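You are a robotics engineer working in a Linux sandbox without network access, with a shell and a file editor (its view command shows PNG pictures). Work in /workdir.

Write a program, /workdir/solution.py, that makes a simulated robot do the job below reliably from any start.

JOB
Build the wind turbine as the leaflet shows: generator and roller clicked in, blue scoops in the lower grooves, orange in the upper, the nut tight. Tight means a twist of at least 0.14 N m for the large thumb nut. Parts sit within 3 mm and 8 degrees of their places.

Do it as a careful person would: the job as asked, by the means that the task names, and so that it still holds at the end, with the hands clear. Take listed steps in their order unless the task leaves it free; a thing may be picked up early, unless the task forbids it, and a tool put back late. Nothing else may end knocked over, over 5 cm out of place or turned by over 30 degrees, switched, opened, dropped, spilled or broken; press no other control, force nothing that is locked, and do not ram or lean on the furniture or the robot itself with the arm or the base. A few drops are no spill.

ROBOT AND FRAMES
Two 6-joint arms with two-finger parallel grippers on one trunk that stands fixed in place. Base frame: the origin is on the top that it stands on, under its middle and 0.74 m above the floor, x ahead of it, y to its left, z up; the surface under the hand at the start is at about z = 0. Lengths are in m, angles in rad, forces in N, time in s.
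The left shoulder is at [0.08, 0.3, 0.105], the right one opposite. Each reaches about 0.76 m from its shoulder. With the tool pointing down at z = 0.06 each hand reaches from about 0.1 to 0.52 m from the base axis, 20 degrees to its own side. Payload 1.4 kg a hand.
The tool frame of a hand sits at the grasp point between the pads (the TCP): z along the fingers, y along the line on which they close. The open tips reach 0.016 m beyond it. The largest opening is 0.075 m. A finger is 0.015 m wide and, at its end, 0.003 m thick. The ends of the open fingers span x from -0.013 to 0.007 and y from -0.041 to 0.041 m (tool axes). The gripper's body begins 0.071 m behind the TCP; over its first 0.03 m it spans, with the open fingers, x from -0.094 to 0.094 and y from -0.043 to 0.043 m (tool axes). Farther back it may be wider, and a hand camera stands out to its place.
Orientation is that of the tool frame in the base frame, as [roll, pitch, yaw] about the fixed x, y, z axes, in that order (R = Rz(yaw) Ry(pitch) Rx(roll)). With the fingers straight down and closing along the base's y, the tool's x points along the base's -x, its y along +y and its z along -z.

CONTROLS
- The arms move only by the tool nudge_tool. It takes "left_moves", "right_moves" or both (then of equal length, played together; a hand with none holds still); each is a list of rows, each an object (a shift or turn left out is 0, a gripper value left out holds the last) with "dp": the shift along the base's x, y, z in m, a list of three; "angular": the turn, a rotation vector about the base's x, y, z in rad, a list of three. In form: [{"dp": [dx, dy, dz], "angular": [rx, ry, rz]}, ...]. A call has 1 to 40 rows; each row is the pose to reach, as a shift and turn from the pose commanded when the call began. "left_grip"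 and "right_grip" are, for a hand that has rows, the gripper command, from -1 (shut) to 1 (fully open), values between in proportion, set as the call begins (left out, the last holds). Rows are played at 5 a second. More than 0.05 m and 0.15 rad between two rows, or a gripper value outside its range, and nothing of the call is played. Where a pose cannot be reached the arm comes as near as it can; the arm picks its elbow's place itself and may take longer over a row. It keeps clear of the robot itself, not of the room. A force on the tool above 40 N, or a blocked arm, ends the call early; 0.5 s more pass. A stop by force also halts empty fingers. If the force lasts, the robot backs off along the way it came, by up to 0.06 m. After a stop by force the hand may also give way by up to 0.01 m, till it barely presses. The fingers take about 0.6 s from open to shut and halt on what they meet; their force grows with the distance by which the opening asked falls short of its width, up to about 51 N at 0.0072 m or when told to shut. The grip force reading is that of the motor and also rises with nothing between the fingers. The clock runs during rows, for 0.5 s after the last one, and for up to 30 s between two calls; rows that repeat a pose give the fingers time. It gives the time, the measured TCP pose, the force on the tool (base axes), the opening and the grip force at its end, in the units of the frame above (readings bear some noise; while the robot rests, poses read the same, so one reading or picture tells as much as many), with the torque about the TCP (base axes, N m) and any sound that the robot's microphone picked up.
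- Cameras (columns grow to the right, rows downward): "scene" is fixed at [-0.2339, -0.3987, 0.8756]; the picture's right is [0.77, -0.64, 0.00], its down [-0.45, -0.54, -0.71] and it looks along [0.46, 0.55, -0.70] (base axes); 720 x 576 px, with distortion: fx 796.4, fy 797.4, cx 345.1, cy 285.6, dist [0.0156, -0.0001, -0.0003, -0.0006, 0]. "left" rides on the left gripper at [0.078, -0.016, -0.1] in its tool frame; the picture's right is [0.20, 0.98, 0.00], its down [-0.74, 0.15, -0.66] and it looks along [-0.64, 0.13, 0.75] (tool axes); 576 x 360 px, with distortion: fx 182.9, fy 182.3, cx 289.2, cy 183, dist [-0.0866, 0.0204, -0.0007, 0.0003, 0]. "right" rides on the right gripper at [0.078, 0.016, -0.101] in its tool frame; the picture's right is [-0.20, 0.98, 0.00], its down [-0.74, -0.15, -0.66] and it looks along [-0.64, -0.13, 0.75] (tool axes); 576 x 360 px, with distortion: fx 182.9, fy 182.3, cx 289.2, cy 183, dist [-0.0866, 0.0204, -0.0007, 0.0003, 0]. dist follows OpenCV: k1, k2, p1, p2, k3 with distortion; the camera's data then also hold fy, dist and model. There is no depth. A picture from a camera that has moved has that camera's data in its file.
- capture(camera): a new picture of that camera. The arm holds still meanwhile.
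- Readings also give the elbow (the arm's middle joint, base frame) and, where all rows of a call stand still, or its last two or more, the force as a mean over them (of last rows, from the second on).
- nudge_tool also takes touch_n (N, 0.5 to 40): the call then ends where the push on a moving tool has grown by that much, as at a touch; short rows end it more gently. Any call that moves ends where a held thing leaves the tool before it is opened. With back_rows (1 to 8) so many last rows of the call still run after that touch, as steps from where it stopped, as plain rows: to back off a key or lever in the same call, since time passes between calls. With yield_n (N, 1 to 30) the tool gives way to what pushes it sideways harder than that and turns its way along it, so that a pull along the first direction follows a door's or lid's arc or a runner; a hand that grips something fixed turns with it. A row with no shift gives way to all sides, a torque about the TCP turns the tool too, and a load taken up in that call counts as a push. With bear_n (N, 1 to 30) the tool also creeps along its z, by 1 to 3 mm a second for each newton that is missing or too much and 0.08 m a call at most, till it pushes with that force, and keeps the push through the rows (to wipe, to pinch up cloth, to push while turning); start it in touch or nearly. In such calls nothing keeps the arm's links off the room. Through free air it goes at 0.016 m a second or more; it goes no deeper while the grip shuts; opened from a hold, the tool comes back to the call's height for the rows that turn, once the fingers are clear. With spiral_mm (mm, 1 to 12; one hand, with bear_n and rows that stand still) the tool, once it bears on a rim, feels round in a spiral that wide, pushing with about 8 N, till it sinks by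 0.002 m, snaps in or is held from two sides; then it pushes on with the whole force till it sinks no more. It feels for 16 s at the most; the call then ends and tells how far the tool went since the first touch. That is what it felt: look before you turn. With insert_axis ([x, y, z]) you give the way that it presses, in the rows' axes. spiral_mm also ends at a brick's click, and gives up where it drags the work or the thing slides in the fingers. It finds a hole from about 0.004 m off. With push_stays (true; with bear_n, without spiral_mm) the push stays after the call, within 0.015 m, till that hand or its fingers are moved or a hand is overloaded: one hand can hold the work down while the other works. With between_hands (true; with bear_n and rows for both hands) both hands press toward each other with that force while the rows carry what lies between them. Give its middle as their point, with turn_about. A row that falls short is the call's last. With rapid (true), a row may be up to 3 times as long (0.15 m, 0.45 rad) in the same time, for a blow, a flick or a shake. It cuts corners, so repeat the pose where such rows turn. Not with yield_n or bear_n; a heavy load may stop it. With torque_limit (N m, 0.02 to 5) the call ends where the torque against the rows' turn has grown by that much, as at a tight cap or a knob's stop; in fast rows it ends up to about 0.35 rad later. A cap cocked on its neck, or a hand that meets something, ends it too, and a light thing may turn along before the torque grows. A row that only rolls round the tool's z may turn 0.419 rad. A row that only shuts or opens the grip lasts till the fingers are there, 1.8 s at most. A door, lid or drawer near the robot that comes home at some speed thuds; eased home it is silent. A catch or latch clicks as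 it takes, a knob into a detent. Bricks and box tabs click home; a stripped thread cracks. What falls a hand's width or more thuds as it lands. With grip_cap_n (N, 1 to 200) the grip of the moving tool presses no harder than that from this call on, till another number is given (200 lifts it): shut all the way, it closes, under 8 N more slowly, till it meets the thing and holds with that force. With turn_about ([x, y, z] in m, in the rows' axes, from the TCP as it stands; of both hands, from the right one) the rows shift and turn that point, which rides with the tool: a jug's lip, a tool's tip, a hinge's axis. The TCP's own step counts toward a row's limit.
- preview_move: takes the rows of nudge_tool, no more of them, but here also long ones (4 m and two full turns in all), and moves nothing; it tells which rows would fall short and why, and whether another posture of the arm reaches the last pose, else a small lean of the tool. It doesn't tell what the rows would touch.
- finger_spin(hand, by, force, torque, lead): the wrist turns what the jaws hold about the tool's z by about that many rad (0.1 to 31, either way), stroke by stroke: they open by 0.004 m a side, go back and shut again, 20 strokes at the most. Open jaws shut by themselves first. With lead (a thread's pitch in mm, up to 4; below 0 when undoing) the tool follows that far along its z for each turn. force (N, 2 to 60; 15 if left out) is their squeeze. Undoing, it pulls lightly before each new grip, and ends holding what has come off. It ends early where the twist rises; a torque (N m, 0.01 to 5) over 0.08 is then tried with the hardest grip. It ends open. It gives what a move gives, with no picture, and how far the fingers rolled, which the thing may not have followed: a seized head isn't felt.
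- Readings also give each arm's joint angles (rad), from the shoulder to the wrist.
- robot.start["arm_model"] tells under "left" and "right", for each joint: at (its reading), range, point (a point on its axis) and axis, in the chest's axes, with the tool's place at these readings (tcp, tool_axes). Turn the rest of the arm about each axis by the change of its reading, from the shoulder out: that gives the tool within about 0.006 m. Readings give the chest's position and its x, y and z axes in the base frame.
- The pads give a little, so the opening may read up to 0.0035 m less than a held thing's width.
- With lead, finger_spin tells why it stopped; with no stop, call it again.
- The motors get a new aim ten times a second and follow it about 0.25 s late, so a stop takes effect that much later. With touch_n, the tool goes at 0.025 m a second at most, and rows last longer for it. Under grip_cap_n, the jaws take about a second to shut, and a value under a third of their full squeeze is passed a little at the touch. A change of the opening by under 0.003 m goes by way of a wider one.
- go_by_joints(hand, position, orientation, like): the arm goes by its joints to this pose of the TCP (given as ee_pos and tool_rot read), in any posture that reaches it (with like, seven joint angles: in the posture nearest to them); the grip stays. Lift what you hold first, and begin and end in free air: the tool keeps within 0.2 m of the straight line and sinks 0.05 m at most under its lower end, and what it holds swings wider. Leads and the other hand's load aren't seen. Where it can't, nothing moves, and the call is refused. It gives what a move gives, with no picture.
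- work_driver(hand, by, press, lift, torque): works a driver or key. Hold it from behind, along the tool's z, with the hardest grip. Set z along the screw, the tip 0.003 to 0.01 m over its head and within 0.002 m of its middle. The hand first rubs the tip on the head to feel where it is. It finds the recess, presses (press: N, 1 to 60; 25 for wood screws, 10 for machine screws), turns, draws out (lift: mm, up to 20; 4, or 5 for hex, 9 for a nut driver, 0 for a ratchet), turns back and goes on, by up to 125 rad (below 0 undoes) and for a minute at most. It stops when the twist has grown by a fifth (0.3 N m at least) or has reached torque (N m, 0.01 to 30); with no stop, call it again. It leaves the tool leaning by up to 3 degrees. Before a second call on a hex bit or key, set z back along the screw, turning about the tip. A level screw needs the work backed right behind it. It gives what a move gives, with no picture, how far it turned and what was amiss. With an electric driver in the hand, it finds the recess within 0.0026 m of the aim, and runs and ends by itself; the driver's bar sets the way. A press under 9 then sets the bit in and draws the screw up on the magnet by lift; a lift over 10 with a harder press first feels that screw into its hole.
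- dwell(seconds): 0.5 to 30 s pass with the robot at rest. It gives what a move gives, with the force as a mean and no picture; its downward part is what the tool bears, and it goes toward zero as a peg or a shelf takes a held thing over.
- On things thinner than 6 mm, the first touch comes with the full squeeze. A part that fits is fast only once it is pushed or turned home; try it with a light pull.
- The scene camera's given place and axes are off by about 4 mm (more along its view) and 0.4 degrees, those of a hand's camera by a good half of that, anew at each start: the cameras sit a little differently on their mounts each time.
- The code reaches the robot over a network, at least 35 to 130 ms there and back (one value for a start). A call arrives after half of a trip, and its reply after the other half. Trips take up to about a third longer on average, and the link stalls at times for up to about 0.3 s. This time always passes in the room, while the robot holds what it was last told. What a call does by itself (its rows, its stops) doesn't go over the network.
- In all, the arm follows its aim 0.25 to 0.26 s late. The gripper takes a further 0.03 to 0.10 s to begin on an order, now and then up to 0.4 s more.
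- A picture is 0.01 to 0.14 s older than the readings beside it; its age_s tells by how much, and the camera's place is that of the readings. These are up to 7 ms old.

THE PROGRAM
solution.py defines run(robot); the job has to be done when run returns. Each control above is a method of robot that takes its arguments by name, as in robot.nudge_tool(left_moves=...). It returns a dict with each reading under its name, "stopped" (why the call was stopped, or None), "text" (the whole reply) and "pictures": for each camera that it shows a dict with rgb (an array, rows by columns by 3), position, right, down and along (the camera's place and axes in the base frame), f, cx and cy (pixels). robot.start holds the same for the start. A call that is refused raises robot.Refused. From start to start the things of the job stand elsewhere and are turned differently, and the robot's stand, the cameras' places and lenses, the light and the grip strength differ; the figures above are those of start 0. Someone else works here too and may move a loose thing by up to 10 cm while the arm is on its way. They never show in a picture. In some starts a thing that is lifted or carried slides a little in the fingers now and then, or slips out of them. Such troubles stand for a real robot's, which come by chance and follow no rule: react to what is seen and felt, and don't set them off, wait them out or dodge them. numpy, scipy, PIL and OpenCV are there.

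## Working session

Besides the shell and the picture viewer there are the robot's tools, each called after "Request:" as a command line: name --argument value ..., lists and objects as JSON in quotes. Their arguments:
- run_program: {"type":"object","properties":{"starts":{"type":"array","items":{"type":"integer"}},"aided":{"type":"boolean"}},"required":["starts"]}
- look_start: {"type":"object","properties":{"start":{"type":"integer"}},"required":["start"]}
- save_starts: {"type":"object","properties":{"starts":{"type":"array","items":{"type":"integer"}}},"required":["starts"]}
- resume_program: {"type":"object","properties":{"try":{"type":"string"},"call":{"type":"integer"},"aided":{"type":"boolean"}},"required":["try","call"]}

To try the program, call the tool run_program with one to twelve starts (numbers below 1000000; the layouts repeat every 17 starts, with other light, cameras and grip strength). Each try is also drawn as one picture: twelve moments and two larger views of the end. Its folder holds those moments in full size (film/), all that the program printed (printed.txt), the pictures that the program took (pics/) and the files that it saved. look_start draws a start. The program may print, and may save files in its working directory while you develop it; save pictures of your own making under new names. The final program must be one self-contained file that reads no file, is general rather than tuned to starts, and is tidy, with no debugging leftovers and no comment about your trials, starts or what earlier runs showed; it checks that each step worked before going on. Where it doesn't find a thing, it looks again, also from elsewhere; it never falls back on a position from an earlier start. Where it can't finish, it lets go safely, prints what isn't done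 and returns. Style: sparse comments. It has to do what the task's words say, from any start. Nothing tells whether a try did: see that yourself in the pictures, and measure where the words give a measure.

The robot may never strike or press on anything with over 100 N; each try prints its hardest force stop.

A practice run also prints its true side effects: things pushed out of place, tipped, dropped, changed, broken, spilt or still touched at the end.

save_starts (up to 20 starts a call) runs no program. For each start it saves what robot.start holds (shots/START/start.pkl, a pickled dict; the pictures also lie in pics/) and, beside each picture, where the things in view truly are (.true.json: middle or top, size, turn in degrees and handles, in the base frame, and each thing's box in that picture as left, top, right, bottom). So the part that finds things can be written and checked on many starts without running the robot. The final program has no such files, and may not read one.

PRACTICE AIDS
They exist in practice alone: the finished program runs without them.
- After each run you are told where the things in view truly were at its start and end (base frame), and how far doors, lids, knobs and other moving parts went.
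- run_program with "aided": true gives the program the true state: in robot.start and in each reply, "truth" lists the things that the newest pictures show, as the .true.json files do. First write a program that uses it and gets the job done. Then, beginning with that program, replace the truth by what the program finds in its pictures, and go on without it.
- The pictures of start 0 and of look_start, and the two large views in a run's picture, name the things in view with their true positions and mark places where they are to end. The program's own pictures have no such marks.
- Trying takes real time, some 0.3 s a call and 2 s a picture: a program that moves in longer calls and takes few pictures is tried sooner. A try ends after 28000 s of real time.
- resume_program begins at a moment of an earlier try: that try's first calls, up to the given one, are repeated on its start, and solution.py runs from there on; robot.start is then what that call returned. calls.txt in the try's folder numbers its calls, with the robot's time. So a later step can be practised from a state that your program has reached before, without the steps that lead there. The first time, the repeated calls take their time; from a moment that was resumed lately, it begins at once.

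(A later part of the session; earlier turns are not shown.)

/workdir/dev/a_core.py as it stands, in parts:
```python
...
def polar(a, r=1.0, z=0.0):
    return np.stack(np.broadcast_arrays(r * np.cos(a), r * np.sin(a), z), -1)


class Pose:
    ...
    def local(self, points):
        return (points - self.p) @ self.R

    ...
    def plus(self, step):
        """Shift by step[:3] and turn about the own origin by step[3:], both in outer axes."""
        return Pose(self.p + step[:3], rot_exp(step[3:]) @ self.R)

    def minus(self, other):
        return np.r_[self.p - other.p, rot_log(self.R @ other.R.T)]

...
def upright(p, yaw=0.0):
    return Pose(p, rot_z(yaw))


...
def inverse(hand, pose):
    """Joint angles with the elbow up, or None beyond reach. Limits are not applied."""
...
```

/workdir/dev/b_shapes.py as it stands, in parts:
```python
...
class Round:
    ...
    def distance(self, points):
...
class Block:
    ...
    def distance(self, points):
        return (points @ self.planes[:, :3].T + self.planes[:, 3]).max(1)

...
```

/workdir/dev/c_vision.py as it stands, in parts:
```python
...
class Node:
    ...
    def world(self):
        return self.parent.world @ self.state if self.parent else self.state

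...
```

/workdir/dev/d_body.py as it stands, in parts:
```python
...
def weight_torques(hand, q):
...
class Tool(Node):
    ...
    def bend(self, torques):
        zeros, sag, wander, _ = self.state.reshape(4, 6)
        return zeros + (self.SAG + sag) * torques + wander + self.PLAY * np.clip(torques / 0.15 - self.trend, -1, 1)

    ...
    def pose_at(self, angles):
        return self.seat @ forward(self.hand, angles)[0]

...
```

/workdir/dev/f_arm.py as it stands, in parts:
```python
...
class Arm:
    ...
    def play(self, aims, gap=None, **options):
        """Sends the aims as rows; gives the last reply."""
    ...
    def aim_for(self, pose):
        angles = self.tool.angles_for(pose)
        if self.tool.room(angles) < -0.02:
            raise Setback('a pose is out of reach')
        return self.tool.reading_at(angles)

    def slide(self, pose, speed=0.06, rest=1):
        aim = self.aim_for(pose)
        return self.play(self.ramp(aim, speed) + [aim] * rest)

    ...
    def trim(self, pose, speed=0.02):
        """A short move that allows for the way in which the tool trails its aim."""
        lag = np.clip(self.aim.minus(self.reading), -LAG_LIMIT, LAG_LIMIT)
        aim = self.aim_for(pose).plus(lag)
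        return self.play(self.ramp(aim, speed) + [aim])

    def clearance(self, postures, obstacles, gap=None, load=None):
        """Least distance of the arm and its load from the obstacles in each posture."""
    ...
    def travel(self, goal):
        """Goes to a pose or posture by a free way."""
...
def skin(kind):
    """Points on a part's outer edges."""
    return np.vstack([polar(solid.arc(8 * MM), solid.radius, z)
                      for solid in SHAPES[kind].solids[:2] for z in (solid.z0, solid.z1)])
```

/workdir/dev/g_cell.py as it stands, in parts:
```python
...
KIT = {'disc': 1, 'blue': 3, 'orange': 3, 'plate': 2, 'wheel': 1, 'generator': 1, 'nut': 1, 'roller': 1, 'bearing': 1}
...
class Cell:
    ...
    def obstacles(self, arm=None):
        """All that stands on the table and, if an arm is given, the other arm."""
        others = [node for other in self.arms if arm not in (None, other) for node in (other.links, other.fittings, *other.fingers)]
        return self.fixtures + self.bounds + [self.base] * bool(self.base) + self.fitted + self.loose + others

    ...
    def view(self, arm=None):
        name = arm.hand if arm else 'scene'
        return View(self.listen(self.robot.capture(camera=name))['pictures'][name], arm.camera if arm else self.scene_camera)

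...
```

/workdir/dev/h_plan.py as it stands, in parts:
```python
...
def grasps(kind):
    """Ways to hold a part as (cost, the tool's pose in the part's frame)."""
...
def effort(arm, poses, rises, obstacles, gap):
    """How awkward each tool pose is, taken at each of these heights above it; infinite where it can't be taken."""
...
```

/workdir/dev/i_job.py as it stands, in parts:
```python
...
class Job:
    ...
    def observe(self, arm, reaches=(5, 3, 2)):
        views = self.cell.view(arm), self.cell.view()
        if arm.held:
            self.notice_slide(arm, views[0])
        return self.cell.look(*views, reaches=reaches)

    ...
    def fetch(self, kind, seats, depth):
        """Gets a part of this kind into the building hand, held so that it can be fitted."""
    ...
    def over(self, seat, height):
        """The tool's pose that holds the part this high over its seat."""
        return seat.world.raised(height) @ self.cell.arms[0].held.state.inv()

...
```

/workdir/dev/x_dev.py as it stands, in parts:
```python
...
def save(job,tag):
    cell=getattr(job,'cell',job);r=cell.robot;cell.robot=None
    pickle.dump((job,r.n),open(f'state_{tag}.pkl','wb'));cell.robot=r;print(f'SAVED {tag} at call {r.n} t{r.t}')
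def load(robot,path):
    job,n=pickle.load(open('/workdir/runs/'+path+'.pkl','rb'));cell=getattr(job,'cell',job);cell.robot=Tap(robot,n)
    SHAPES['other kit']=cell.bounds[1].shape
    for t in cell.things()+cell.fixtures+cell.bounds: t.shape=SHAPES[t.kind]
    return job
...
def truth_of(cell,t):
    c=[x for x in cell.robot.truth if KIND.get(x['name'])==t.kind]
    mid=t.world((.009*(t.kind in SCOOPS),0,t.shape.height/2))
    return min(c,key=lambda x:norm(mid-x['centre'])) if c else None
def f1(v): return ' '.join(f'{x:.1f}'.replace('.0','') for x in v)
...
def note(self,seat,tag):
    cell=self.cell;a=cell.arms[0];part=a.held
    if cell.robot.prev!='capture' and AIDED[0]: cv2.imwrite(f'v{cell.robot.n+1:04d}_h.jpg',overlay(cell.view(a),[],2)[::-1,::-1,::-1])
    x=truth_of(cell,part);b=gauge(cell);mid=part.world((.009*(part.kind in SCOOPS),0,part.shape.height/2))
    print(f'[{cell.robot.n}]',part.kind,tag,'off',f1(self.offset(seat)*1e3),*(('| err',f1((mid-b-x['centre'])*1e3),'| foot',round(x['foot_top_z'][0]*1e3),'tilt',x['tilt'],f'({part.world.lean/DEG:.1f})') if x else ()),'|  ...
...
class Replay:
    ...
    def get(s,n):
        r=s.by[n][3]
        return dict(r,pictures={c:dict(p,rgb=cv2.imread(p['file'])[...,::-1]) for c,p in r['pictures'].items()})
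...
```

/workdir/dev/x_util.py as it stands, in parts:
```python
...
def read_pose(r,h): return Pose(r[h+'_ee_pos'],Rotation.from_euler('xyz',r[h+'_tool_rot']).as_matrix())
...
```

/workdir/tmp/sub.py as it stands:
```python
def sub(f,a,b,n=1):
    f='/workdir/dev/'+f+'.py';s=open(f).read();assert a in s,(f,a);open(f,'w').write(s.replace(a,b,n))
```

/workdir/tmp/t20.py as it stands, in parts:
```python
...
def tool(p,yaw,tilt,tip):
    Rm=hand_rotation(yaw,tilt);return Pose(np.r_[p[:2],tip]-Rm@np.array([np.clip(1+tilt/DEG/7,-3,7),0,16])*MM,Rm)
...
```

View /workdir/runs/024_start1/film.png

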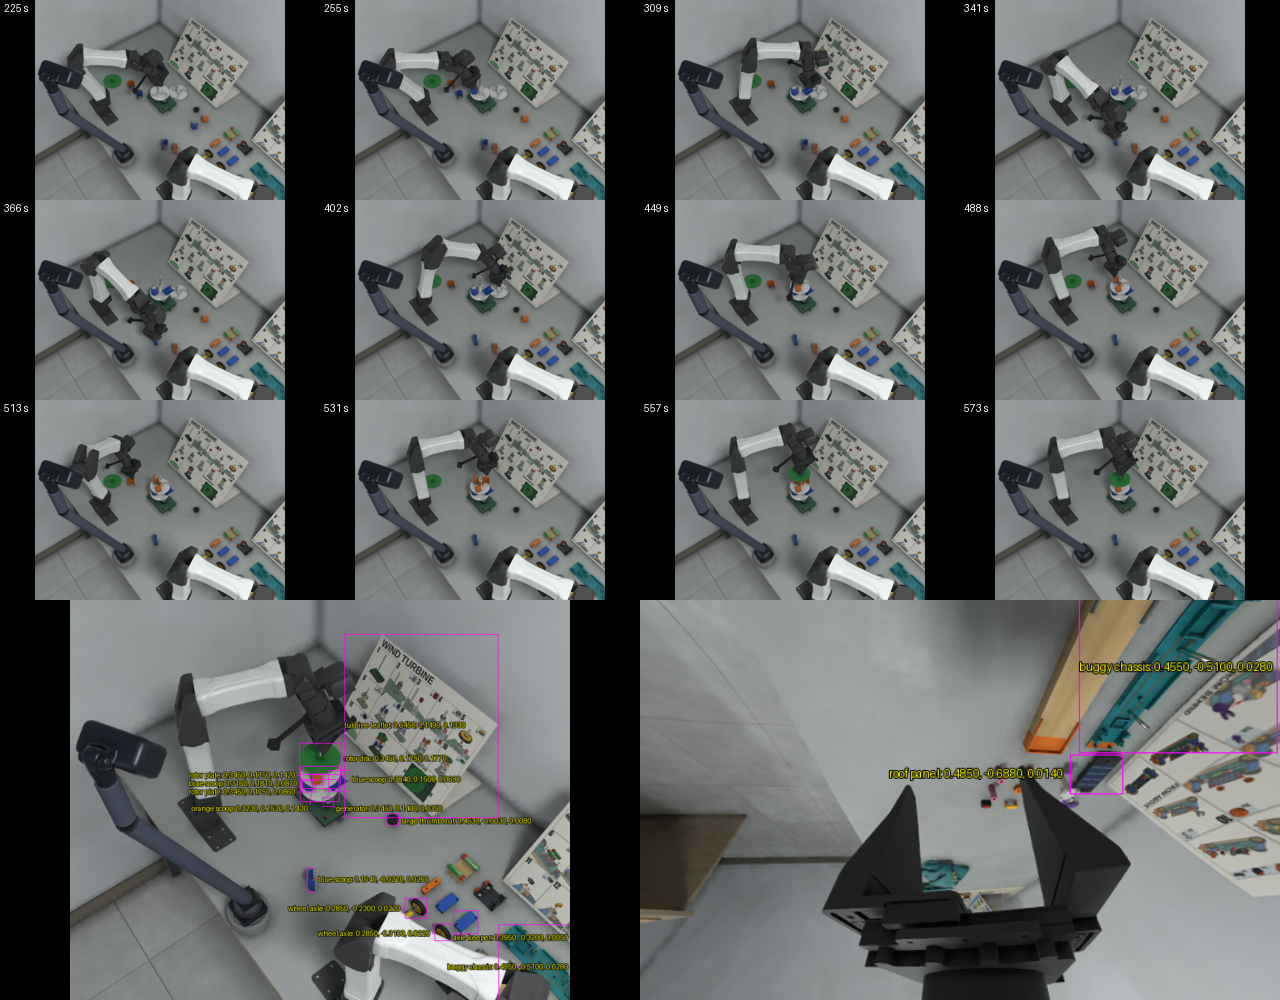

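```bash
cd /workdir && cat > tmp/t26.py <<'EOF'
import sys,os;sys.path.insert(0,'/workdir/dev');os.chdir('/workdir/tmp/f')
from x_dev import *
np.set_printoptions(precision=1)
r=Replay('024_start1');job=load(r,'022_start1/state_s5');aim=job.cell.arms[0].aim;q0=inverse('left',job.cell.arms[0].reading);c0=inverse('left',aim)
ys=None
for n,name,k,rep in r.log:
    if name=='capture':
        y=[t['yaw'] for t in rep['truth'] if t['name']=='rotor plate' and abs(t['centre'][2]-.086)<.005]
        if y and y!=ys: ys=y;print(n,'plate',y)
    if name!='nudge_tool': continue
    m=k['left_moves'];aim=aim.plus(np.r_[m[-1]['dp'],m[-1]['angular']]);P=read_pose(rep,'left');q=inverse('left',P);c=inverse('left',aim)
    if 186<n<197 or 216<n<227 or 322<n<342 or 357<n<367: print(n,len(m),'dcmd',f1((c-c0)*1e3),'| dq',f1((q-q0)*1e3),'| lag',f1((c-q)*1e3),'|',f1(aim.minus(P)[:3]*1e3))
    q0,c0=q,c
EOF
python3 tmp/t26.py
```

```text
177 plate [-89.0]
187 22 dcmd 476.3 -854 583.2 254.3 -11.9 52.9 | dq 475.8 -858.9 573 258.1 -19.9 63.7 | lag -0.4 1.2 0.8 11.3 8.8 -10.3 | -1.4 2.5 -2.2
188 plate [-113.0]
190 4 dcmd 4.4 1.8 22.8 -21.6 -5.9 -5.6 | dq 4.3 -1.2 23.9 -0.8 -0.9 -8.1 | lag -0.3 4.2 -0.3 -9.4 3.9 -7.7 | 2.4 -0 0.1
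191 3 dcmd -0.4 4.2 11.7 -21.3 3.8 -9.6 | dq -2 7.5 7.3 -18.6 3.1 -5.1 | lag 1.3 0.9 4.2 -12.1 4.6 -12.2 | 2.3 0.8 -0.4
194 9 dcmd -0.2 1.3 43.5 -42.9 -1.1 -7.4 | dq 5.1 -1.7 46.3 -53.9 -2.7 -8.5 | lag -4 3.8 1.3 -1.2 6.2 -11.1 | 0.2 0.3 -1.4
195 plate [-116.0]
196 4 dcmd 0 0 0 0 0 0 | dq 0.3 0.7 -1.1 0.6 -2.2 -0.2 | lag -4.3 3.1 2.4 -1.8 8.3 -10.9 | 0.2 0.6 -1.6
217 2 dcmd 0 0 -0 0 -0 -0 | dq 0.7 0.1 -0.6 -0.9 -1.6 -2.4 | lag 1.7 0.8 1.9 -9.6 -5.4 -8.5 | 1.9 -1.2 -0.7
220 4 dcmd 3.8 -2.4 29.9 -27.6 -3 -2.4 | dq 2.4 1 23 -23.6 -0.2 -2.5 | lag 3.1 -2.6 8.7 -13.7 -8.2 -8.5 | 1.3 -0.9 -1.4
221 4 dcmd 4.4 -3.1 21.3 -25.7 -8.3 -8.3 | dq 4.5 -1.6 22.5 -27.8 -6.6 -4.1 | lag 3 -4.1 7.4 -11.5 -9.8 -12.7 | 1.1 -1 -0.6
224 8 dcmd 1.1 -4.3 43.8 -41.3 -5.3 -5.1 | dq 1.3 -14.2 35.1 -39.4 -1.9 -4.7 | lag 2.8 5.7 16.2 -13.4 -13.1 -13.1 | -0.5 -0.9 -6
226 4 dcmd 0 0 0 0 0 0 | dq 0.5 6.5 8.6 -5.6 -1.5 -2.2 | lag 2.4 -0.8 7.6 -7.8 -11.6 -10.9 | -0 -1.1 -1.7
325 6 dcmd -1.1 -1.6 73.9 -71.4 -8.4 -14.5 | dq -1.5 0.8 73 -65.3 -0.2 -1.7 | lag 0.4 1.2 -2.6 -8.9 -3.3 -3.7 | 1.8 -1.9 1
328 3 dcmd -0.6 0.9 13 -26.1 -0.1 0.9 | dq 0.1 -0.7 9.5 -22 -1.4 0.2 | lag -0.2 2.9 0.9 -13 -2 -2.9 | 1.7 -2.1 -0.7
329 7 dcmd 0 0 0 0 0 0 | dq 0.5 0.9 -6.6 -10 0.2 -0.6 | lag -0.7 2 7.5 -3 -2.3 -2.3 | -1.3 0.3 -3.3
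330 4 dcmd 1.1 -1.1 -88.4 83.2 2.1 2 | dq -0.3 0.3 -85.7 73.8 0.3 2.1 | lag 0.7 0.7 4.8 6.3 -0.5 -2.4 | -1.5 2 -2.5
333 28 dcmd 88 -783.5 589.8 431.6 618.8 1279.2 | dq 86.8 -778.6 590.6 435.9 607.4 1265.3 | lag 1.9 -4.2 4 2 11 11.5 | 0.3 2.5 0.3
336 3 dcmd -1.2 -9.4 34.5 -28.5 7.3 -1.5 | dq -1.6 -10.2 34.1 -16.4 12.4 1.8 | lag 2.3 -3.4 4.4 -10 5.9 8.2 | 2.1 0.3 0.4
337 3 dcmd 1.2 -5.8 18.9 -22.1 5.9 8.2 | dq -1 -6.8 22.8 -23.6 6.7 7.5 | lag 4.5 -2.4 0.5 -8.5 5.1 8.9 | 2.7 0.4 1.2
340 8 dcmd -1.2 -4.2 42.7 -36.9 1.3 7.8 | dq 5.9 -7.3 39.5 -35 -1.3 4 | lag -2.7 0.7 3.7 -10.4 7.8 12.8 | 1.9 -1.3 -0.5
358 30 dcmd 951.1 -459 90.2 513.5 -50.7 -226.1 | dq 946.2 -468 88 512.9 -39 -213.5 | lag 4.2 2.4 0.8 6.5 -11.2 -13.6 | -0.9 -0.2 -0.6
361 3 dcmd 9.3 -14 36.7 -26.9 -3.3 -2.7 | dq 13.1 -7.9 33.6 -9.3 -7 -11 | lag 0.4 -3.8 3.9 -11 -7.5 -5.3 | 1.5 -1.3 0.6
362 3 dcmd 0.4 -6.3 18.5 -23.2 -7.6 -5.2 | dq 1.7 -2.6 12.2 -19.5 -5 -4.2 | lag -0.9 -7.4 10.2 -14.8 -10.1 -6.3 | 0.8 -2 0
365 8 dcmd -2.7 -10.8 55.4 -45.1 -2.1 -4 | dq -5.1 -18.2 57.9 -49.4 -1.9 0.2 | lag 1.6 0 7.7 -10.5 -10.3 -10.5 | 1.2 -1.3 -1.4
```

```bash
cd /workdir && cat > tmp/t27.py <<'EOF'
import sys,os;sys.path.insert(0,'/workdir/dev');os.chdir('/workdir/tmp/f')
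from x_dev import *
r=Replay('024_start1')
for n,name,k,rep in r.log[:24]:
    print(n,name,rep['time'] if 'time' in rep else '',k.get('camera',''),[(t['yaw'],t['centre'][2]) for t in rep.get('truth') or [] if t['name']=='rotor plate'])
EOF
python3 tmp/t27.py; python3 -c "
from PIL import Image
o=Image.new('RGB',(1152,1100))
for k,n in enumerate((185,189)):
    import glob
    f=sorted(glob.glob('runs/024_start1/v018*_h.jpg'))[-2+k];print(f)
    o.paste(Image.open(f).crop((0,170,1152,720)),(0,550*k))
o.save('tmp/a.png')"
```

```text
175 nudge_tool 231.2  [(-89.0, 0.086), (-160.0, 0.028)]
176 nudge_tool 232.8  [(-89.0, 0.086), (-160.0, 0.028)]
177 capture  left [(-89.0, 0.086), (-160.0, 0.028)]
178 capture  scene [(-89.0, 0.086)]
179 nudge_tool 236.9  [(-89.0, 0.086)]
180 capture  left [(-89.0, 0.086)]
181 capture  scene [(-89.0, 0.086), (-160.0, 0.028)]
182 nudge_tool 240.1  [(-89.0, 0.086), (-160.0, 0.028)]
183 nudge_tool 242.7  [(-89.0, 0.086), (-160.0, 0.028)]
184 nudge_tool 244.1  [(-89.0, 0.086), (-160.0, 0.028)]
185 capture  left [(-89.0, 0.086), (-160.0, 0.028)]
186 capture  scene [(-89.0, 0.086), (-160.0, 0.028)]
187 nudge_tool 251.2  [(-113.0, 0.086), (-160.0, 0.028)]
188 capture  left [(-113.0, 0.086), (-160.0, 0.028)]
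189 capture  scene [(-113.0, 0.086), (-160.0, 0.028)]
190 nudge_tool 254.1  [(-113.0, 0.086), (-160.0, 0.028)]
191 nudge_tool 255.3  [(-113.0, 0.086), (-160.0, 0.028)]
192 capture  left [(-113.0, 0.086), (-160.0, 0.028)]
193 capture  scene [(-113.0, 0.086), (-160.0, 0.028)]
194 nudge_tool 259.3  [(-116.0, 0.086), (-160.0, 0.028)]
195 capture  left [(-116.0, 0.086), (-160.0, 0.028)]
196 nudge_tool 261.4  [(-116.0, 0.086), (-160.0, 0.028)]
197 nudge_tool 262.9  [(-116.0, 0.086), (-160.0, 0.028)]
198 capture  left [(-116.0, 0.086), (-160.0, 0.028)]
runs/024_start1/v0186_h.jpg
runs/024_start1/v0189_h.jpg
```

View /workdir/tmp/a.png

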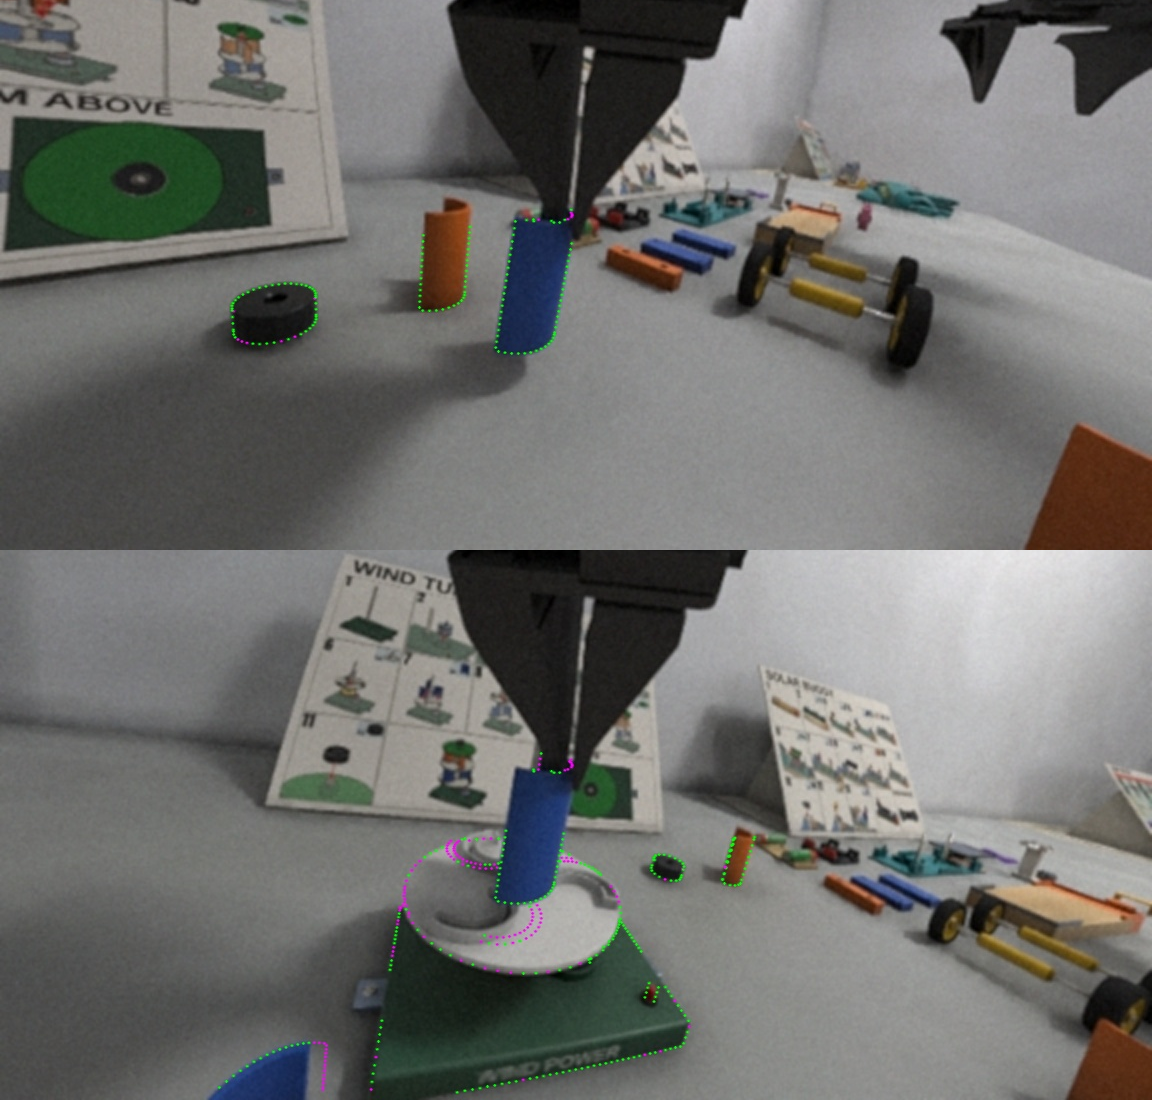

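```bash
cd /workdir && PYTHONPATH=tmp python3 - <<'EOF'
from sub import sub
sub('f_arm','''    """Points on a part's outer edges."""
    return np.vstack([polar(solid.arc(8 * MM), solid.radius, z)
                      for solid in SHAPES[kind].solids[:2] for z in (solid.z0, solid.z1)])''','''    """Points on a part's sides and bottom."""
    body = SHAPES[kind].solids[0]
    rings = [(solid, solid.radius, z) for solid in SHAPES[kind].solids[:2]
             for z in np.linspace(solid.z0, solid.z1, int((solid.z1 - solid.z0) / 0.01) + 2)]
    rings += [(body, radius, body.z0) for radius in np.arange(0.02, body.radius - 5 * MM, 0.01)]
    return np.vstack([polar(solid.arc(0.01), radius, z) for solid, radius, z in rings])''')
EOF
cat > tmp/t28.py <<'EOF'
import sys,os;sys.path.insert(0,'/workdir/dev');os.chdir('/workdir/tmp/f')
from x_dev import *
r=Replay('024_start1');job=load(r,'022_start1/state_s5');cell=job.cell;a=cell.arms[0]
seats,depth=job.seats('blue');job.fetch('blue',seats,depth)
qs=[inverse('left',a.aim.plus(np.r_[m['dp'],m['angular']])) for m in r.by[187][2]['left_moves']]
qs=[q+a.tool.bend(weight_torques('left',q)) for q in qs]
print((a.clearance(qs,cell.obstacles(a),load=a.load())*1000).round(),[len(skin(k)) for k in KIT])
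EOF
python3 tmp/t28.py | tail -2
```

```text
slid 1.6 [-0.98  1.07 -1.01 -1.87  0.53  2.15]
[29. 39. 51. 59. 66. 62. 55. 49. 30. 22. 20. 15. 15. 13. 11. 10.  6.  3.  1.  4.  4.  4.] [190, 70, 70, 230, 81, 60, 30, 50, 40]
```

```bash
cd /workdir && cat >> tmp/t28.py <<'EOF'
pl=cell.fitted[-1]
for q in qs[10:]:
    P=a.tool.pose_at(q)@a.held.state;pts=pl.world.local(P(skin('blue')))
    print(f1((P.p-pl.world.p)*1e3),f1([s.distance(pts).min()*1e3 for s in pl.shape.solids[:6]]))
EOF
python3 tmp/t28.py | tail -12
```

```text
-8.4 -53.4 22.1 20 41.7 46.7 60.3 41.4 21.4
-10.2 -42 22.5 20.3 33.5 38.5 53.3 31.4 15
-12.2 -32 22.7 20.4 27.9 32.9 48.6 23.5 14.6
-14.4 -22.4 22.7 20.5 24.8 29.8 42.5 17.6 16.4
-16.3 -15 22.6 20.5 18.4 23.4 36.3 15 18.3
-18.3 -8.1 22.4 20.3 11.7 16.7 31.2 14.6 15.4
-20.1 -2.2 22.1 20.1 6.4 11.4 27.6 14.3 14.6
-22 3.5 21.7 19.8 2.6 7.6 25.1 14 15.2
-24.1 9.1 21.3 19.4 1.3 6.3 23.7 13.6 17.7
-26.2 14.7 20.8 19 3.5 8.5 23.2 13.1 21.5
-26.2 14.7 20.8 19 3.5 8.5 23.2 13.1 21.5
-26.2 14.7 20.8 19 3.5 8.5 23.2 13.1 21.5
```

```bash
cd /workdir && PYTHONPATH=tmp python3 - <<'EOF'
from sub import sub
sub('h_plan',"'blue': Hold(2, 42, (30, 20, 40, 10), 30)","'blue': Hold(2, 42, (30, 0, 20, 40, 10), 30)")
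EOF
cat > solution.py <<'EOF'
import sys
sys.path.insert(0,'/workdir/dev')
from x_dev import *
def run(robot):
    t0=time.time();job=load(robot,'024_start1/state_s13');cell=job.cell;a=cell.arms[0]
    cell.fitted.pop(6)
    seats,depth=job.seats('nut',184)
    for c,g in grasps('nut'): print(effort(a,[s.world@g for s in seats],(0,depth+.012),cell.obstacles(),.04).round(1))
    job.fetch('nut',seats,depth)
    g=a.held.state.inv();e=effort(a,[s.world@g for s in seats],(0,depth+.012),cell.obstacles(),.04);print(e.round(1))
    k=e.argmin()
    while e[(k+1)%30]<2.5:k=(k+1)%30
    seat=job.seat=seats[k];print(k)
    a.travel(job.over(seat,depth+.012));job.observe(a,(8,4,2));a.slide(job.over(seat,depth+6*MM),.015);a.trim(job.over(seat,depth+3*MM),.01);job.observe(a);job.note(seat,'lined')
    save(job,'n0')
    for h in (8,5,2,-1):
        a.trim(job.over(seat,h*MM),.008);job.note(seat,f'to {h}')
        if a.force[2]>14: break
EOF
```

```text
(no output)
```

Request:
resume_program --try "024_start1" --call 423 --aided true

```text
start 1: the program ran to its end; ended at 612 s after 25 calls; force stops 0; side effects: turbine nut is still touched; picture: runs/025_start1/film.png
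truly, at the start (base frame, m): ball bearing middle [0.272, 0.067, 0.004], turned -53.0 degrees; drive wheel middle [0.157, 0.029, 0.007], turned -38.0 degrees; rotor plate middle [0.414, 0.321, 0.028], turned -73.0 degrees; blue scoop middle [0.185, -0.063, 0.026], turned 15.0 degrees; blue scoop middle [0.37, -0.075, 0.026], turned 123.0 degrees; blue scoop middle [0.264, 0.256, 0.026], turned -3.0 degrees; rotor plate middle [0.457, 0.149, 0.028], turned -160.0 degrees; orange scoop middle [0.273, 0.338, 0.026], turned -44.0 degrees; orange scoop middle [0.212, -0.116, 0.026], turned 49.0 degrees; orange scoop middle [0.442, -0.079, 0.026], turned 136.0 degrees; rotor disc middle [0.208, 0.442, 0.007], turned 156.0 degrees; generator middle [0.132, -0.116, 0.018], turned -60.0 degrees; drive roller middle [0.391, 0.009, 0.006], turned -84.0 degrees; large thumb nut middle [0.453, -0.003, 0.008], turned -56.0 degrees; axle keeper middle [0.395, -0.32, 0.005], turned -90.0 degrees; axle keeper middle [0.395, -0.26, 0.005], turned -90.0 degrees
truly, at the end (base frame, m): rotor plate middle [0.345, 0.175, 0.086], turned -116.0 degrees; blue scoop middle [0.164, -0.021, 0.026], turned 61.0 degrees; blue scoop middle [0.316, 0.181, 0.087], turned 149.0 degrees; blue scoop middle [0.384, 0.15, 0.069], turned -88.0 degrees; rotor plate middle [0.345, 0.175, 0.142], turned -151.0 degrees; orange scoop middle [0.323, 0.153, 0.143], turned -151.0 degrees; rotor disc middle [0.345, 0.175, 0.177], turned 77.0 degrees; generator middle [0.345, 0.14, 0.035], turned -38.0 degrees; large thumb nut middle [0.345, 0.175, 0.2], turned 4.0 degrees; wheel axle middle [0.285, -0.31, 0.022], turned -90.0 degrees; turbine leaflet middle [0.645, 0.149, 0.133], turned -91.0 degrees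; buggy chassis middle [0.455, -0.51, 0.028], turned -90.0 degrees; axle keeper middle [0.395, -0.32, 0.005], turned -90.0 degrees; wheel axle middle [0.285, -0.23, 0.022], turned -90.0 degrees; roof panel middle [0.485, -0.688, 0.014], turned -90.0 degrees; axle keeper middle [0.395, -0.26, 0.005], turned -90.0 degrees
[inf inf 1.7 1.3 1.1 1.1 1.1 1.1 1.2 1.6 inf inf inf inf inf inf inf inf inf inf inf inf inf inf inf inf inf inf inf inf]
[inf 2.  1.3 1.  0.9 0.9 0.9 0.9 1.  1.2 1.8 inf inf inf inf inf inf inf inf inf inf inf inf inf inf inf inf inf inf inf]
[inf 1.5 1.1 1.  0.9 0.8 0.8 0.9 0.9 1.1 1.4 inf inf inf inf inf inf inf inf inf inf inf inf inf inf inf inf inf inf inf]
plan nut 1.8 left [457.   2.] tilt 25 arc 48 spot None
pick off [ 0.36  0.85 -0.53] closed [ 0.97  1.16 -2.62] gap 28.3
[1.2 1.1 1.1 1.1 1.3 1.6 3.1 inf inf inf inf inf inf inf inf inf inf inf inf inf inf inf inf inf inf inf inf inf 1.7 1.3]
5
[442] nut lined off 0 -0.6 14.3 | err 0.1 -0.6 0.5 | foot 197 tilt 1 (0.2) | lag 1.8 0.2 -0.1 | F 4.8 -1.6 3.3
SAVED n0 at call 442 t605.1
[444] nut to 8 off 0.1 0 8.5 | err 0.1 -0 -0.3 | foot 192 tilt 0 (0.5) | lag 1.8 0.3 -0.5 | F 3.8 -1.7 6.3
[446] nut to 5 off 0.3 0.8 7.9 | err 0.3 0.7 -0.9 | foot 192 tilt 0 (0.6) | lag 1.3 -1.2 -3.3 | F -6.3 1.3 3.1
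[448] nut to 2 off 0.4 0.4 6.7 | err 0.3 0.4 -2.1 | foot 192 tilt 0 (1.1) | lag 1.4 -1.1 -8 | F -2.5 0.5 19.3
```

```bash
cd /workdir && cat > solution.py <<'EOF'
import sys
sys.path.insert(0,'/workdir/dev')
from x_dev import *
def run(robot):
    t0=time.time();job=load(robot,'025_start1/state_n0');cell=job.cell;a=cell.arms[0];seat=job.seat;nut=a.held;g=nut.state.inv()
    a.trim(job.over(seat,7*MM),.008);a.held=None;cell.fitted.append(nut)
    def P(h,y): return upright(seat.world.p+h*UP,seat.world.yaw+y)@g
    def H(): return (a.tool.world@g.inv()).p-seat.world.p
    h=H()[2]
    for k in range(24):
        ys=np.linspace(0,-96*DEG,14)[1:]
        y0=a.tool.world.yaw
        r=a.play([a.aim_for(P(h-1*MM+y/(2*np.pi)*1.5*MM,y)) for y in ys],torque_limit=.15)
        cell.view(a);x=truth_of(cell,nut)
        print(cell.robot.n,k,'turned',round((a.tool.world.yaw-y0)/DEG),'off',f1(H()*1e3),'true',x and (x['foot_top_z'][0],x['yaw'],x['tilt']),'F',f1(a.force),'T',a.torque,'lagyaw',f1(a.aim.minus(a.reading)[3:]/DEG))
        if r['stopped']: break
        h=H()[2]
        a.play([a.aim]*2,.04)
        a.play([a.aim_for(P(h,y)) for y in list(ys[::-1])+[0,0]])
        job.h=h;job.g=g;save(job,f'k{k}') if k%2 else 0
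        a.play([a.aim]*5,0,grip_cap_n=25)
EOF
```

```text
(no output)
```

Request:
resume_program --try "025_start1" --call 442 --aided true

```text
start 1: the program ran to its end; ended at 873 s after 121 calls; force stops 0; side effects: turbine nut is still touched; picture: runs/026_start1/film.png
truly, at the start (base frame, m): ball bearing middle [0.272, 0.067, 0.004], turned -53.0 degrees; drive wheel middle [0.157, 0.029, 0.007], turned -38.0 degrees; rotor plate middle [0.414, 0.321, 0.028], turned -73.0 degrees; blue scoop middle [0.185, -0.063, 0.026], turned 15.0 degrees; blue scoop middle [0.37, -0.075, 0.026], turned 123.0 degrees; blue scoop middle [0.264, 0.256, 0.026], turned -3.0 degrees; rotor plate middle [0.457, 0.149, 0.028], turned -160.0 degrees; orange scoop middle [0.273, 0.338, 0.026], turned -44.0 degrees; orange scoop middle [0.212, -0.116, 0.026], turned 49.0 degrees; orange scoop middle [0.442, -0.079, 0.026], turned 136.0 degrees; rotor disc middle [0.208, 0.442, 0.007], turned 156.0 degrees; generator middle [0.132, -0.116, 0.018], turned -60.0 degrees; drive roller middle [0.391, 0.009, 0.006], turned -84.0 degrees; large thumb nut middle [0.453, -0.003, 0.008], turned -56.0 degrees; axle keeper middle [0.395, -0.32, 0.005], turned -90.0 degrees; axle keeper middle [0.395, -0.26, 0.005], turned -90.0 degrees
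truly, at the end (base frame, m): rotor plate middle [0.345, 0.175, 0.086], turned -116.0 degrees; blue scoop middle [0.164, -0.021, 0.026], turned 61.0 degrees; blue scoop middle [0.316, 0.181, 0.087], turned 149.0 degrees; blue scoop middle [0.384, 0.15, 0.069], turned -88.0 degrees; rotor plate middle [0.345, 0.175, 0.142], turned -151.0 degrees; orange scoop middle [0.336, 0.205, 0.143], turned 89.0 degrees; orange scoop middle [0.323, 0.153, 0.143], turned -151.0 degrees; rotor disc middle [0.345, 0.175, 0.177], turned 77.0 degrees; generator middle [0.345, 0.14, 0.035], turned -38.0 degrees; large thumb nut middle [0.345, 0.175, 0.192], turned 68.0 degrees; wheel axle middle [0.285, -0.31, 0.022], turned -90.0 degrees; turbine leaflet middle [0.645, 0.149, 0.133], turned -91.0 degrees; buggy chassis middle [0.455, -0.51, 0.028], turned -90.0 degrees; axle keeper middle [0.395, -0.32, 0.005], turned -90.0 degrees; wheel axle middle [0.285, -0.23, 0.022], turned -90.0 degrees; roof panel middle [0.485, -0.688, 0.014], turned -90.0 degrees
 -4.8 0.3 0.4 T [0.09 0.09 0.12] lagyaw 0.1 -0.1 -2.2
SAVED k5 at call 472 t671.9
475 6 turned 266 off 0.3 -0.3 11.9 true (0.19, 66.0, 0) F -6.1 0.7 0.2 T [ 0.03 -0.05  0.11] lagyaw -0.1 -0.1 -1.4
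480 7 turned 267 off 0.7 -1.3 12.9 true (0.19, -28.0, 0) F -5 0.2 0.4 T [0.05 0.08 0.11] lagyaw 0.2 -0.1 -2.4
SAVED k7 at call 482 t694.6
485 8 turned 267 off 0.3 -1.1 13.8 true (0.189, -122.0, 0) F -4.7 -0.4 0.5 T [0.01 0.09 0.13] lagyaw 0.1 0.1 -2.3
490 9 turned 267 off 0.3 -0.6 13.1 true (0.189, 145.0, 0) F -5 -0.2 0.4 T [0.   0.11 0.1 ] lagyaw 0.1 -0.1 -2.3
SAVED k9 at call 492 t716.6
495 10 turned 267 off 0.2 -1.3 14.1 true (0.189, 51.0, 0) F -4.4 0.1 0.1 T [0.01 0.1  0.11] lagyaw 0.2 -0 -2.4
500 11 turned 267 off 0.2 -0.1 14.6 true (0.188, -43.0, 0) F -5.8 1.2 0 T [0.03 0.11 0.1 ] lagyaw 0.1 -0.2 -2.3
SAVED k11 at call 502 t738.8
505 12 turned 266 off 0.2 -0.9 15.7 true (0.188, -138.0, 0) F -1.4 0.4 1.2 T [0.03 0.15 0.13] lagyaw -0.1 -0 -1.4
510 13 turned 267 off 0.1 0.8 16.1 true (0.188, 122.0, 0) F -4.6 1.1 0.5 T [0.02 0.05 0.11] lagyaw -0.1 -0.3 -2.2
SAVED k13 at call 512 t762.0
515 14 turned 267 off 0.3 -0 15.9 true (0.187, 30.0, 0) F -6 0 -0.2 T [ 0.06 -0.02  0.11] lagyaw 0.1 -0.2 -2.2
520 15 turned 267 off -0.1 -0 16 true (0.187, -60.0, 0) F -5.8 0.7 -0.8 T [0.01 0.05 0.09] lagyaw -0.1 -0.1 -2.2
SAVED k15 at call 522 t783.8
  [523 t785.3] stopped in row 1 (left hand): the held thing left the tool; the commanded pose is now the measured one
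525 16 turned 266 off 1.3 1.5 15.2 true (0.187, -61.0, 0) F -1.2 -0.6 0.7 T [ 0.06 -0.02  0.06] lagyaw -0.6 0 -2
530 17 turned 267 off 0.7 -0.7 14.4 true (0.187, -88.0, 0) F -4.7 0.8 -0.2 T [ 0.08 -0.02  0.1 ] lagyaw -0.1 -0.3 -2.3
SAVED k17 at call 532 t804.2
535 18 turned 267 off 0.3 -0.9 14.1 true (0.187, 178.0, 0) F -4.4 -0.1 0.5 T [0.04 0.07 0.1 ] lagyaw 0.1 -0.3 -2.1
540 19 turned 267 off 0 -0.4 13.3 true (0.186, 85.0, 0) F -3.4 1.1 0.3 T [0.07 0.13 0.12] lagyaw -0 -0.2 -2.3
SAVED k19 at call 542 t826.1
545 20 turned 267 off 0.3 -0.8 13.1 true (0.186, -9.0, 0) F -5.8 0 0.2 T [-0.02  0.16  0.1 ] lagyaw 0.3 -0.2 -2.2
550 21 turned 267 off 0.4 -0.9 12.4 true (0.186, -102.0, 0) F -5.1 -0.1 -0.5 T [-0.01  0.13  0.11] lagyaw 0.1 -0.3 -2.3
SAVED k21 at call 552 t848.9
555 22 turned 266 off 0.4 -1 12.3 true (0.185, 164.0, 0) F -3.5 0 0.5 T [0.03 0.2  0.09] lagyaw 0.2 0.2 -2.2
560 23 turned 266 off 0.8 -0.5 11.7 true (0.185, 69.0, 0) F -6 -1.1 0.2 T [ 0.13 -0.14  0.11] lagyaw 0.2 -0.3 -1.9
SAVED k23 at call 562 t870.8
```

```bash
cd /workdir && sed -n '553,563p' runs/026_start1/calls.txt | tr '\n' ';'; cat > solution.py <<'EOF'
import sys
sys.path.insert(0,'/workdir/dev')
from x_dev import *
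def run(robot):
    t0=time.time();job=load(robot,'026_start1/state_k23');cell=job.cell;a=cell.arms[0];seat=job.seat;nut=cell.fitted[-1];g=job.g
    def P(h,y): return upright(seat.world.p+h*UP,seat.world.yaw+y)@g
    def H(): return (a.tool.world@g.inv()).p-seat.world.p
    h=0.3*MM
    for k in range(4):
        a.slide(P(h,0),.02);a.trim(P(h,0))
        save(job,f'k{k}')
        a.play([a.aim]*5,0,grip_cap_n=200)
        ys=np.linspace(0,-96*DEG,17)[1:]
        for y in ys:
            r=a.play([a.aim_for(P(h-.5*MM,y))])
            x=[t for t in r['truth'] if 'nut' in t['name']][0]
            print(cell.robot.n,round(y/DEG),'h',f1(H()[2:]*1e3),'true',x['foot_top_z'][0],x['yaw'],'Tz',a.torque[2],'lag',f1(a.aim.minus(a.reading)[5:]/DEG))
            if 'crack' in r['text']: return
        a.play([a.aim]*2,.04)
        a.play([a.aim_for(P(h,y)) for y in list(ys[::-1])+[0,0]])
EOF
```

```text
553 851.0 s nudge_tool;554 854.6 s nudge_tool;555 854.7 s capture;556 855.8 s nudge_tool;557 859.4 s nudge_tool;558 861.6 s nudge_tool;559 866.0 s nudge_tool;560 866.0 s capture;561 867.2 s nudge_tool;562 870.8 s nudge_tool;563 872.9 s nudge_tool;
```

Request:
resume_program --try "026_start1" --call 562 --aided true

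```text
start 1: the program crashed; ended at 928 s after 58 calls; force stops 0; side effects: turbine nut is still touched; picture: runs/027_start1/film.png
truly, at the start (base frame, m): ball bearing middle [0.272, 0.067, 0.004], turned -53.0 degrees; drive wheel middle [0.157, 0.029, 0.007], turned -38.0 degrees; rotor plate middle [0.414, 0.321, 0.028], turned -73.0 degrees; blue scoop middle [0.185, -0.063, 0.026], turned 15.0 degrees; blue scoop middle [0.37, -0.075, 0.026], turned 123.0 degrees; blue scoop middle [0.264, 0.256, 0.026], turned -3.0 degrees; rotor plate middle [0.457, 0.149, 0.028], turned -160.0 degrees; orange scoop middle [0.273, 0.338, 0.026], turned -44.0 degrees; orange scoop middle [0.212, -0.116, 0.026], turned 49.0 degrees; orange scoop middle [0.442, -0.079, 0.026], turned 136.0 degrees; rotor disc middle [0.208, 0.442, 0.007], turned 156.0 degrees; generator middle [0.132, -0.116, 0.018], turned -60.0 degrees; drive roller middle [0.391, 0.009, 0.006], turned -84.0 degrees; large thumb nut middle [0.453, -0.003, 0.008], turned -56.0 degrees; axle keeper middle [0.395, -0.32, 0.005], turned -90.0 degrees; axle keeper middle [0.395, -0.26, 0.005], turned -90.0 degrees
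truly, at the end (base frame, m): rotor plate middle [0.345, 0.175, 0.086], turned -116.0 degrees; blue scoop middle [0.164, -0.021, 0.026], turned 61.0 degrees; blue scoop middle [0.316, 0.181, 0.087], turned 149.0 degrees; blue scoop middle [0.384, 0.15, 0.069], turned -88.0 degrees; rotor plate middle [0.345, 0.175, 0.142], turned -151.0 degrees; orange scoop middle [0.323, 0.153, 0.143], turned -151.0 degrees; rotor disc middle [0.345, 0.175, 0.177], turned 77.0 degrees; generator middle [0.345, 0.14, 0.035], turned -38.0 degrees; large thumb nut middle [0.345, 0.175, 0.192], turned 4.0 degrees; wheel axle middle [0.285, -0.31, 0.022], turned -90.0 degrees; turbine leaflet middle [0.645, 0.149, 0.133], turned -91.0 degrees; buggy chassis middle [0.455, -0.51, 0.028], turned -90.0 degrees; axle keeper middle [0.395, -0.32, 0.005], turned -90.0 degrees; wheel axle middle [0.285, -0.23, 0.022], turned -90.0 degrees; roof panel middle [0.485, -0.688, 0.014], turned -90.0 degrees; axle keeper middle [0.395, -0.26, 0.005], turned -90.0 degrees
 -84 h 0.1 true 0.185 4.0 Tz 0.78 lag -5.4
580 -90 h -0 true 0.185 4.0 Tz 0.57 lag -4.2
581 -96 h 0.1 true 0.185 4.0 Tz 1.12 lag -5.8
SAVED k1 at call 585 t894.6
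587 -6 h -0.4 true 0.185 4.0 Tz 0.98 lag -4.9
588 -12 h -0.5 true 0.185 4.0 Tz 1.23 lag -6.9
589 -18 h -0.4 true 0.185 4.0 Tz 1.05 lag -6.5
590 -24 h -0.3 true 0.185 4.0 Tz 0.84 lag -5.6
591 -30 h -0.5 true 0.185 4.0 Tz 0.68 lag -4.3
592 -36 h -0.5 true 0.185 4.0 Tz 0.88 lag -5.6
593 -42 h -0.4 true 0.185 4.0 Tz 1.26 lag -7.3
594 -48 h -0.3 true 0.185 4.0 Tz 1.12 lag -6.6
595 -54 h -0.4 true 0.185 4.0 Tz 0.81 lag -5
596 -60 h -0.2 true 0.185 4.0 Tz 0.65 lag -4.4
597 -66 h -0.3 true 0.185 4.0 Tz 0.84 lag -5.7
598 -72 h -0.3 true 0.185 4.0 Tz 1.32 lag -7.7
599 -78 h -0.4 true 0.185 4.0 Tz 1.06 lag -6.4
600 -84 h -0.3 true 0.185 4.0 Tz 0.82 lag -5.5
601 -90 h -0.6 true 0.185 4.0 Tz 0.73 lag -4.6
602 -96 h -0.5 true 0.185 4.0 Tz 0.91 lag -5.2
SAVED k2 at call 606 t916.4
608 -6 h 0.7 true 0.185 4.0 Tz 1.05 lag -5.2
609 -12 h 0.6 true 0.185 4.0 Tz 1.21 lag -6.9
610 -18 h 0.9 true 0.185 4.0 Tz 1.05 lag -6.9
611 -24 h 0.7 true 0.185 4.0 Tz 0.81 lag -4.8
612 -30 h 0.8 true 0.185 4.0 Tz 0.67 lag -5.2
613 -36 h 0.8 true 0.185 4.0 Tz 1.06 lag -5.7
614 -42 h 0.8 true 0.185 4.0 Tz 1.22 lag -7.5
615 -48 h 1 true 0.185 4.0 Tz 1.2 lag -7
616 -54 h 1.2 true 0.185 4.0 Tz 0.38 lag -4.1
617 -60 h 1.2 true 0.185 4.0 Tz 0.69 lag -4.1
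618 -66 h 5 true 0.185 4.0 Tz 0.11 lag -2
  [619 t927.7] stopped in row 1 (left hand): the held thing left the tool; the commanded pose is now the measured one
619 -72 h 6 true 0.185 4.0 Tz -0.04 lag 0
Traceback (most recent call last):
  File "solution.py", line 15, in run
    r=a.play([a.aim_for(P(h-.5*MM,y))])
  File "/workdir/dev/f_arm.py", line 46, in play
    reply = self.cell.take(self.cell.robot.nudge_tool(**options))
                           ~~~~~~~~~~~~~~~~~~~~~~~~~~^^^^^^^^^^^
  File "/workdir/dev/x_dev.py", line 12, in call
    s.n+=1;r=getattr(s.r,name)(**k);s.t=r.get('time',s.t)
             ~~~~~~~~~~~~~~~~~^^^^^
Refused: row 1 steps farther than a row can; nothing moved
```

```bash
cd /workdir && head -16 runs/027_start1/printed.txt; python3 - <<'EOF'
import sys,os;sys.path.insert(0,'/workdir/dev');os.chdir('/workdir/tmp/f')
from x_dev import *
r=Replay('027_start1');print(r.by[577][3]['text']);print([t for t in r.by[577][3]['truth'] if 'nut' in t['name'] or 'disc' in t['name']])
EOF
```

```text
SAVED k0 at call 564 t873.1
566 -6 h 0.3 true 0.185 63.0 Tz 0.09 lag -1.8
567 -12 h 0.4 true 0.185 57.0 Tz 0.1 lag -1.8
568 -18 h 0.4 true 0.185 50.0 Tz 0.11 lag -1.2
569 -24 h 0.3 true 0.185 45.0 Tz 0.1 lag -1.7
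570 -30 h 0.3 true 0.185 39.0 Tz 0.12 lag -1.8
571 -36 h 0.1 true 0.185 32.0 Tz 0.11 lag -1.7
572 -42 h 0.1 true 0.185 27.0 Tz 0.17 lag -1.8
573 -48 h 0 true 0.185 21.0 Tz 0.22 lag -2.1
574 -54 h 0 true 0.185 15.0 Tz 0.27 lag -2.6
575 -60 h 0.1 true 0.185 10.0 Tz 0.36 lag -3
576 -66 h -0.1 true 0.185 4.0 Tz 0.68 lag -3.3
577 -72 h -0.2 true 0.185 4.0 Tz 1.21 lag -6.9
578 -78 h -0.1 true 0.185 4.0 Tz 1.07 lag -6.5
579 -84 h 0.1 true 0.185 4.0 Tz 0.78 lag -5.4
580 -90 h -0 true 0.185 4.0 Tz 0.57 lag -4.2
time: 884.2
left_ee_pos: [0.3454, 0.1759, 0.2019]
left_tool_rot: [-3.103, 0.436, 2.307]
left_contact_force: [-5.3, -3.4, 0.7]
left_wrist_torque: [0.44, -0.27, 1.21]
left_finger_gap: 0.0283
left_grip_force: 57.8
left_joint angles: [0.347, -0.009, 0.0, 1.534, 1.243, 1.337, -0.452]
left_elbow: [0.077, 0.2939, 0.369]
right_ee_pos: [0.1549, -0.5449, 0.2007]
right_tool_rot: [3.14, 0.311, 1.939]
right_contact_force: [0.5, 0.5, -0.6]
right_wrist_torque: [-0.04, -0.01, -0.03]
right_finger_gap: 0.075
right_grip_force: 0.0
right_joint angles: [-1.203, -0.112, 0.0, 1.618, 1.325, 1.569, -0.002]
right_elbow: [0.057, -0.2909, 0.3669]
left joints allow a turn about the tool's z of: [1.396, -2.793]
chest position: [0.0001, -0.0, 0.1051]
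chest axes: [[1.0, 0.0, 0.0], [0.0, 1.0, 0.0], [0.0, 0.0, 1.0]]
[{'name': 'rotor disc', 'centre': [0.345, 0.175, 0.177], 'size': [0.104, 0.104, 0.014], 'yaw': 77.0, 'tilt': 0, 'foot_top_z': [0.17, 0.184]}, {'name': 'large thumb nut', 'centre': [0.345, 0.175, 0.192], 'size': [0.03, 0.03, 0.015], 'yaw': 4.0, 'tilt': 0, 'foot_top_z': [0.185, 0.2]}]
```

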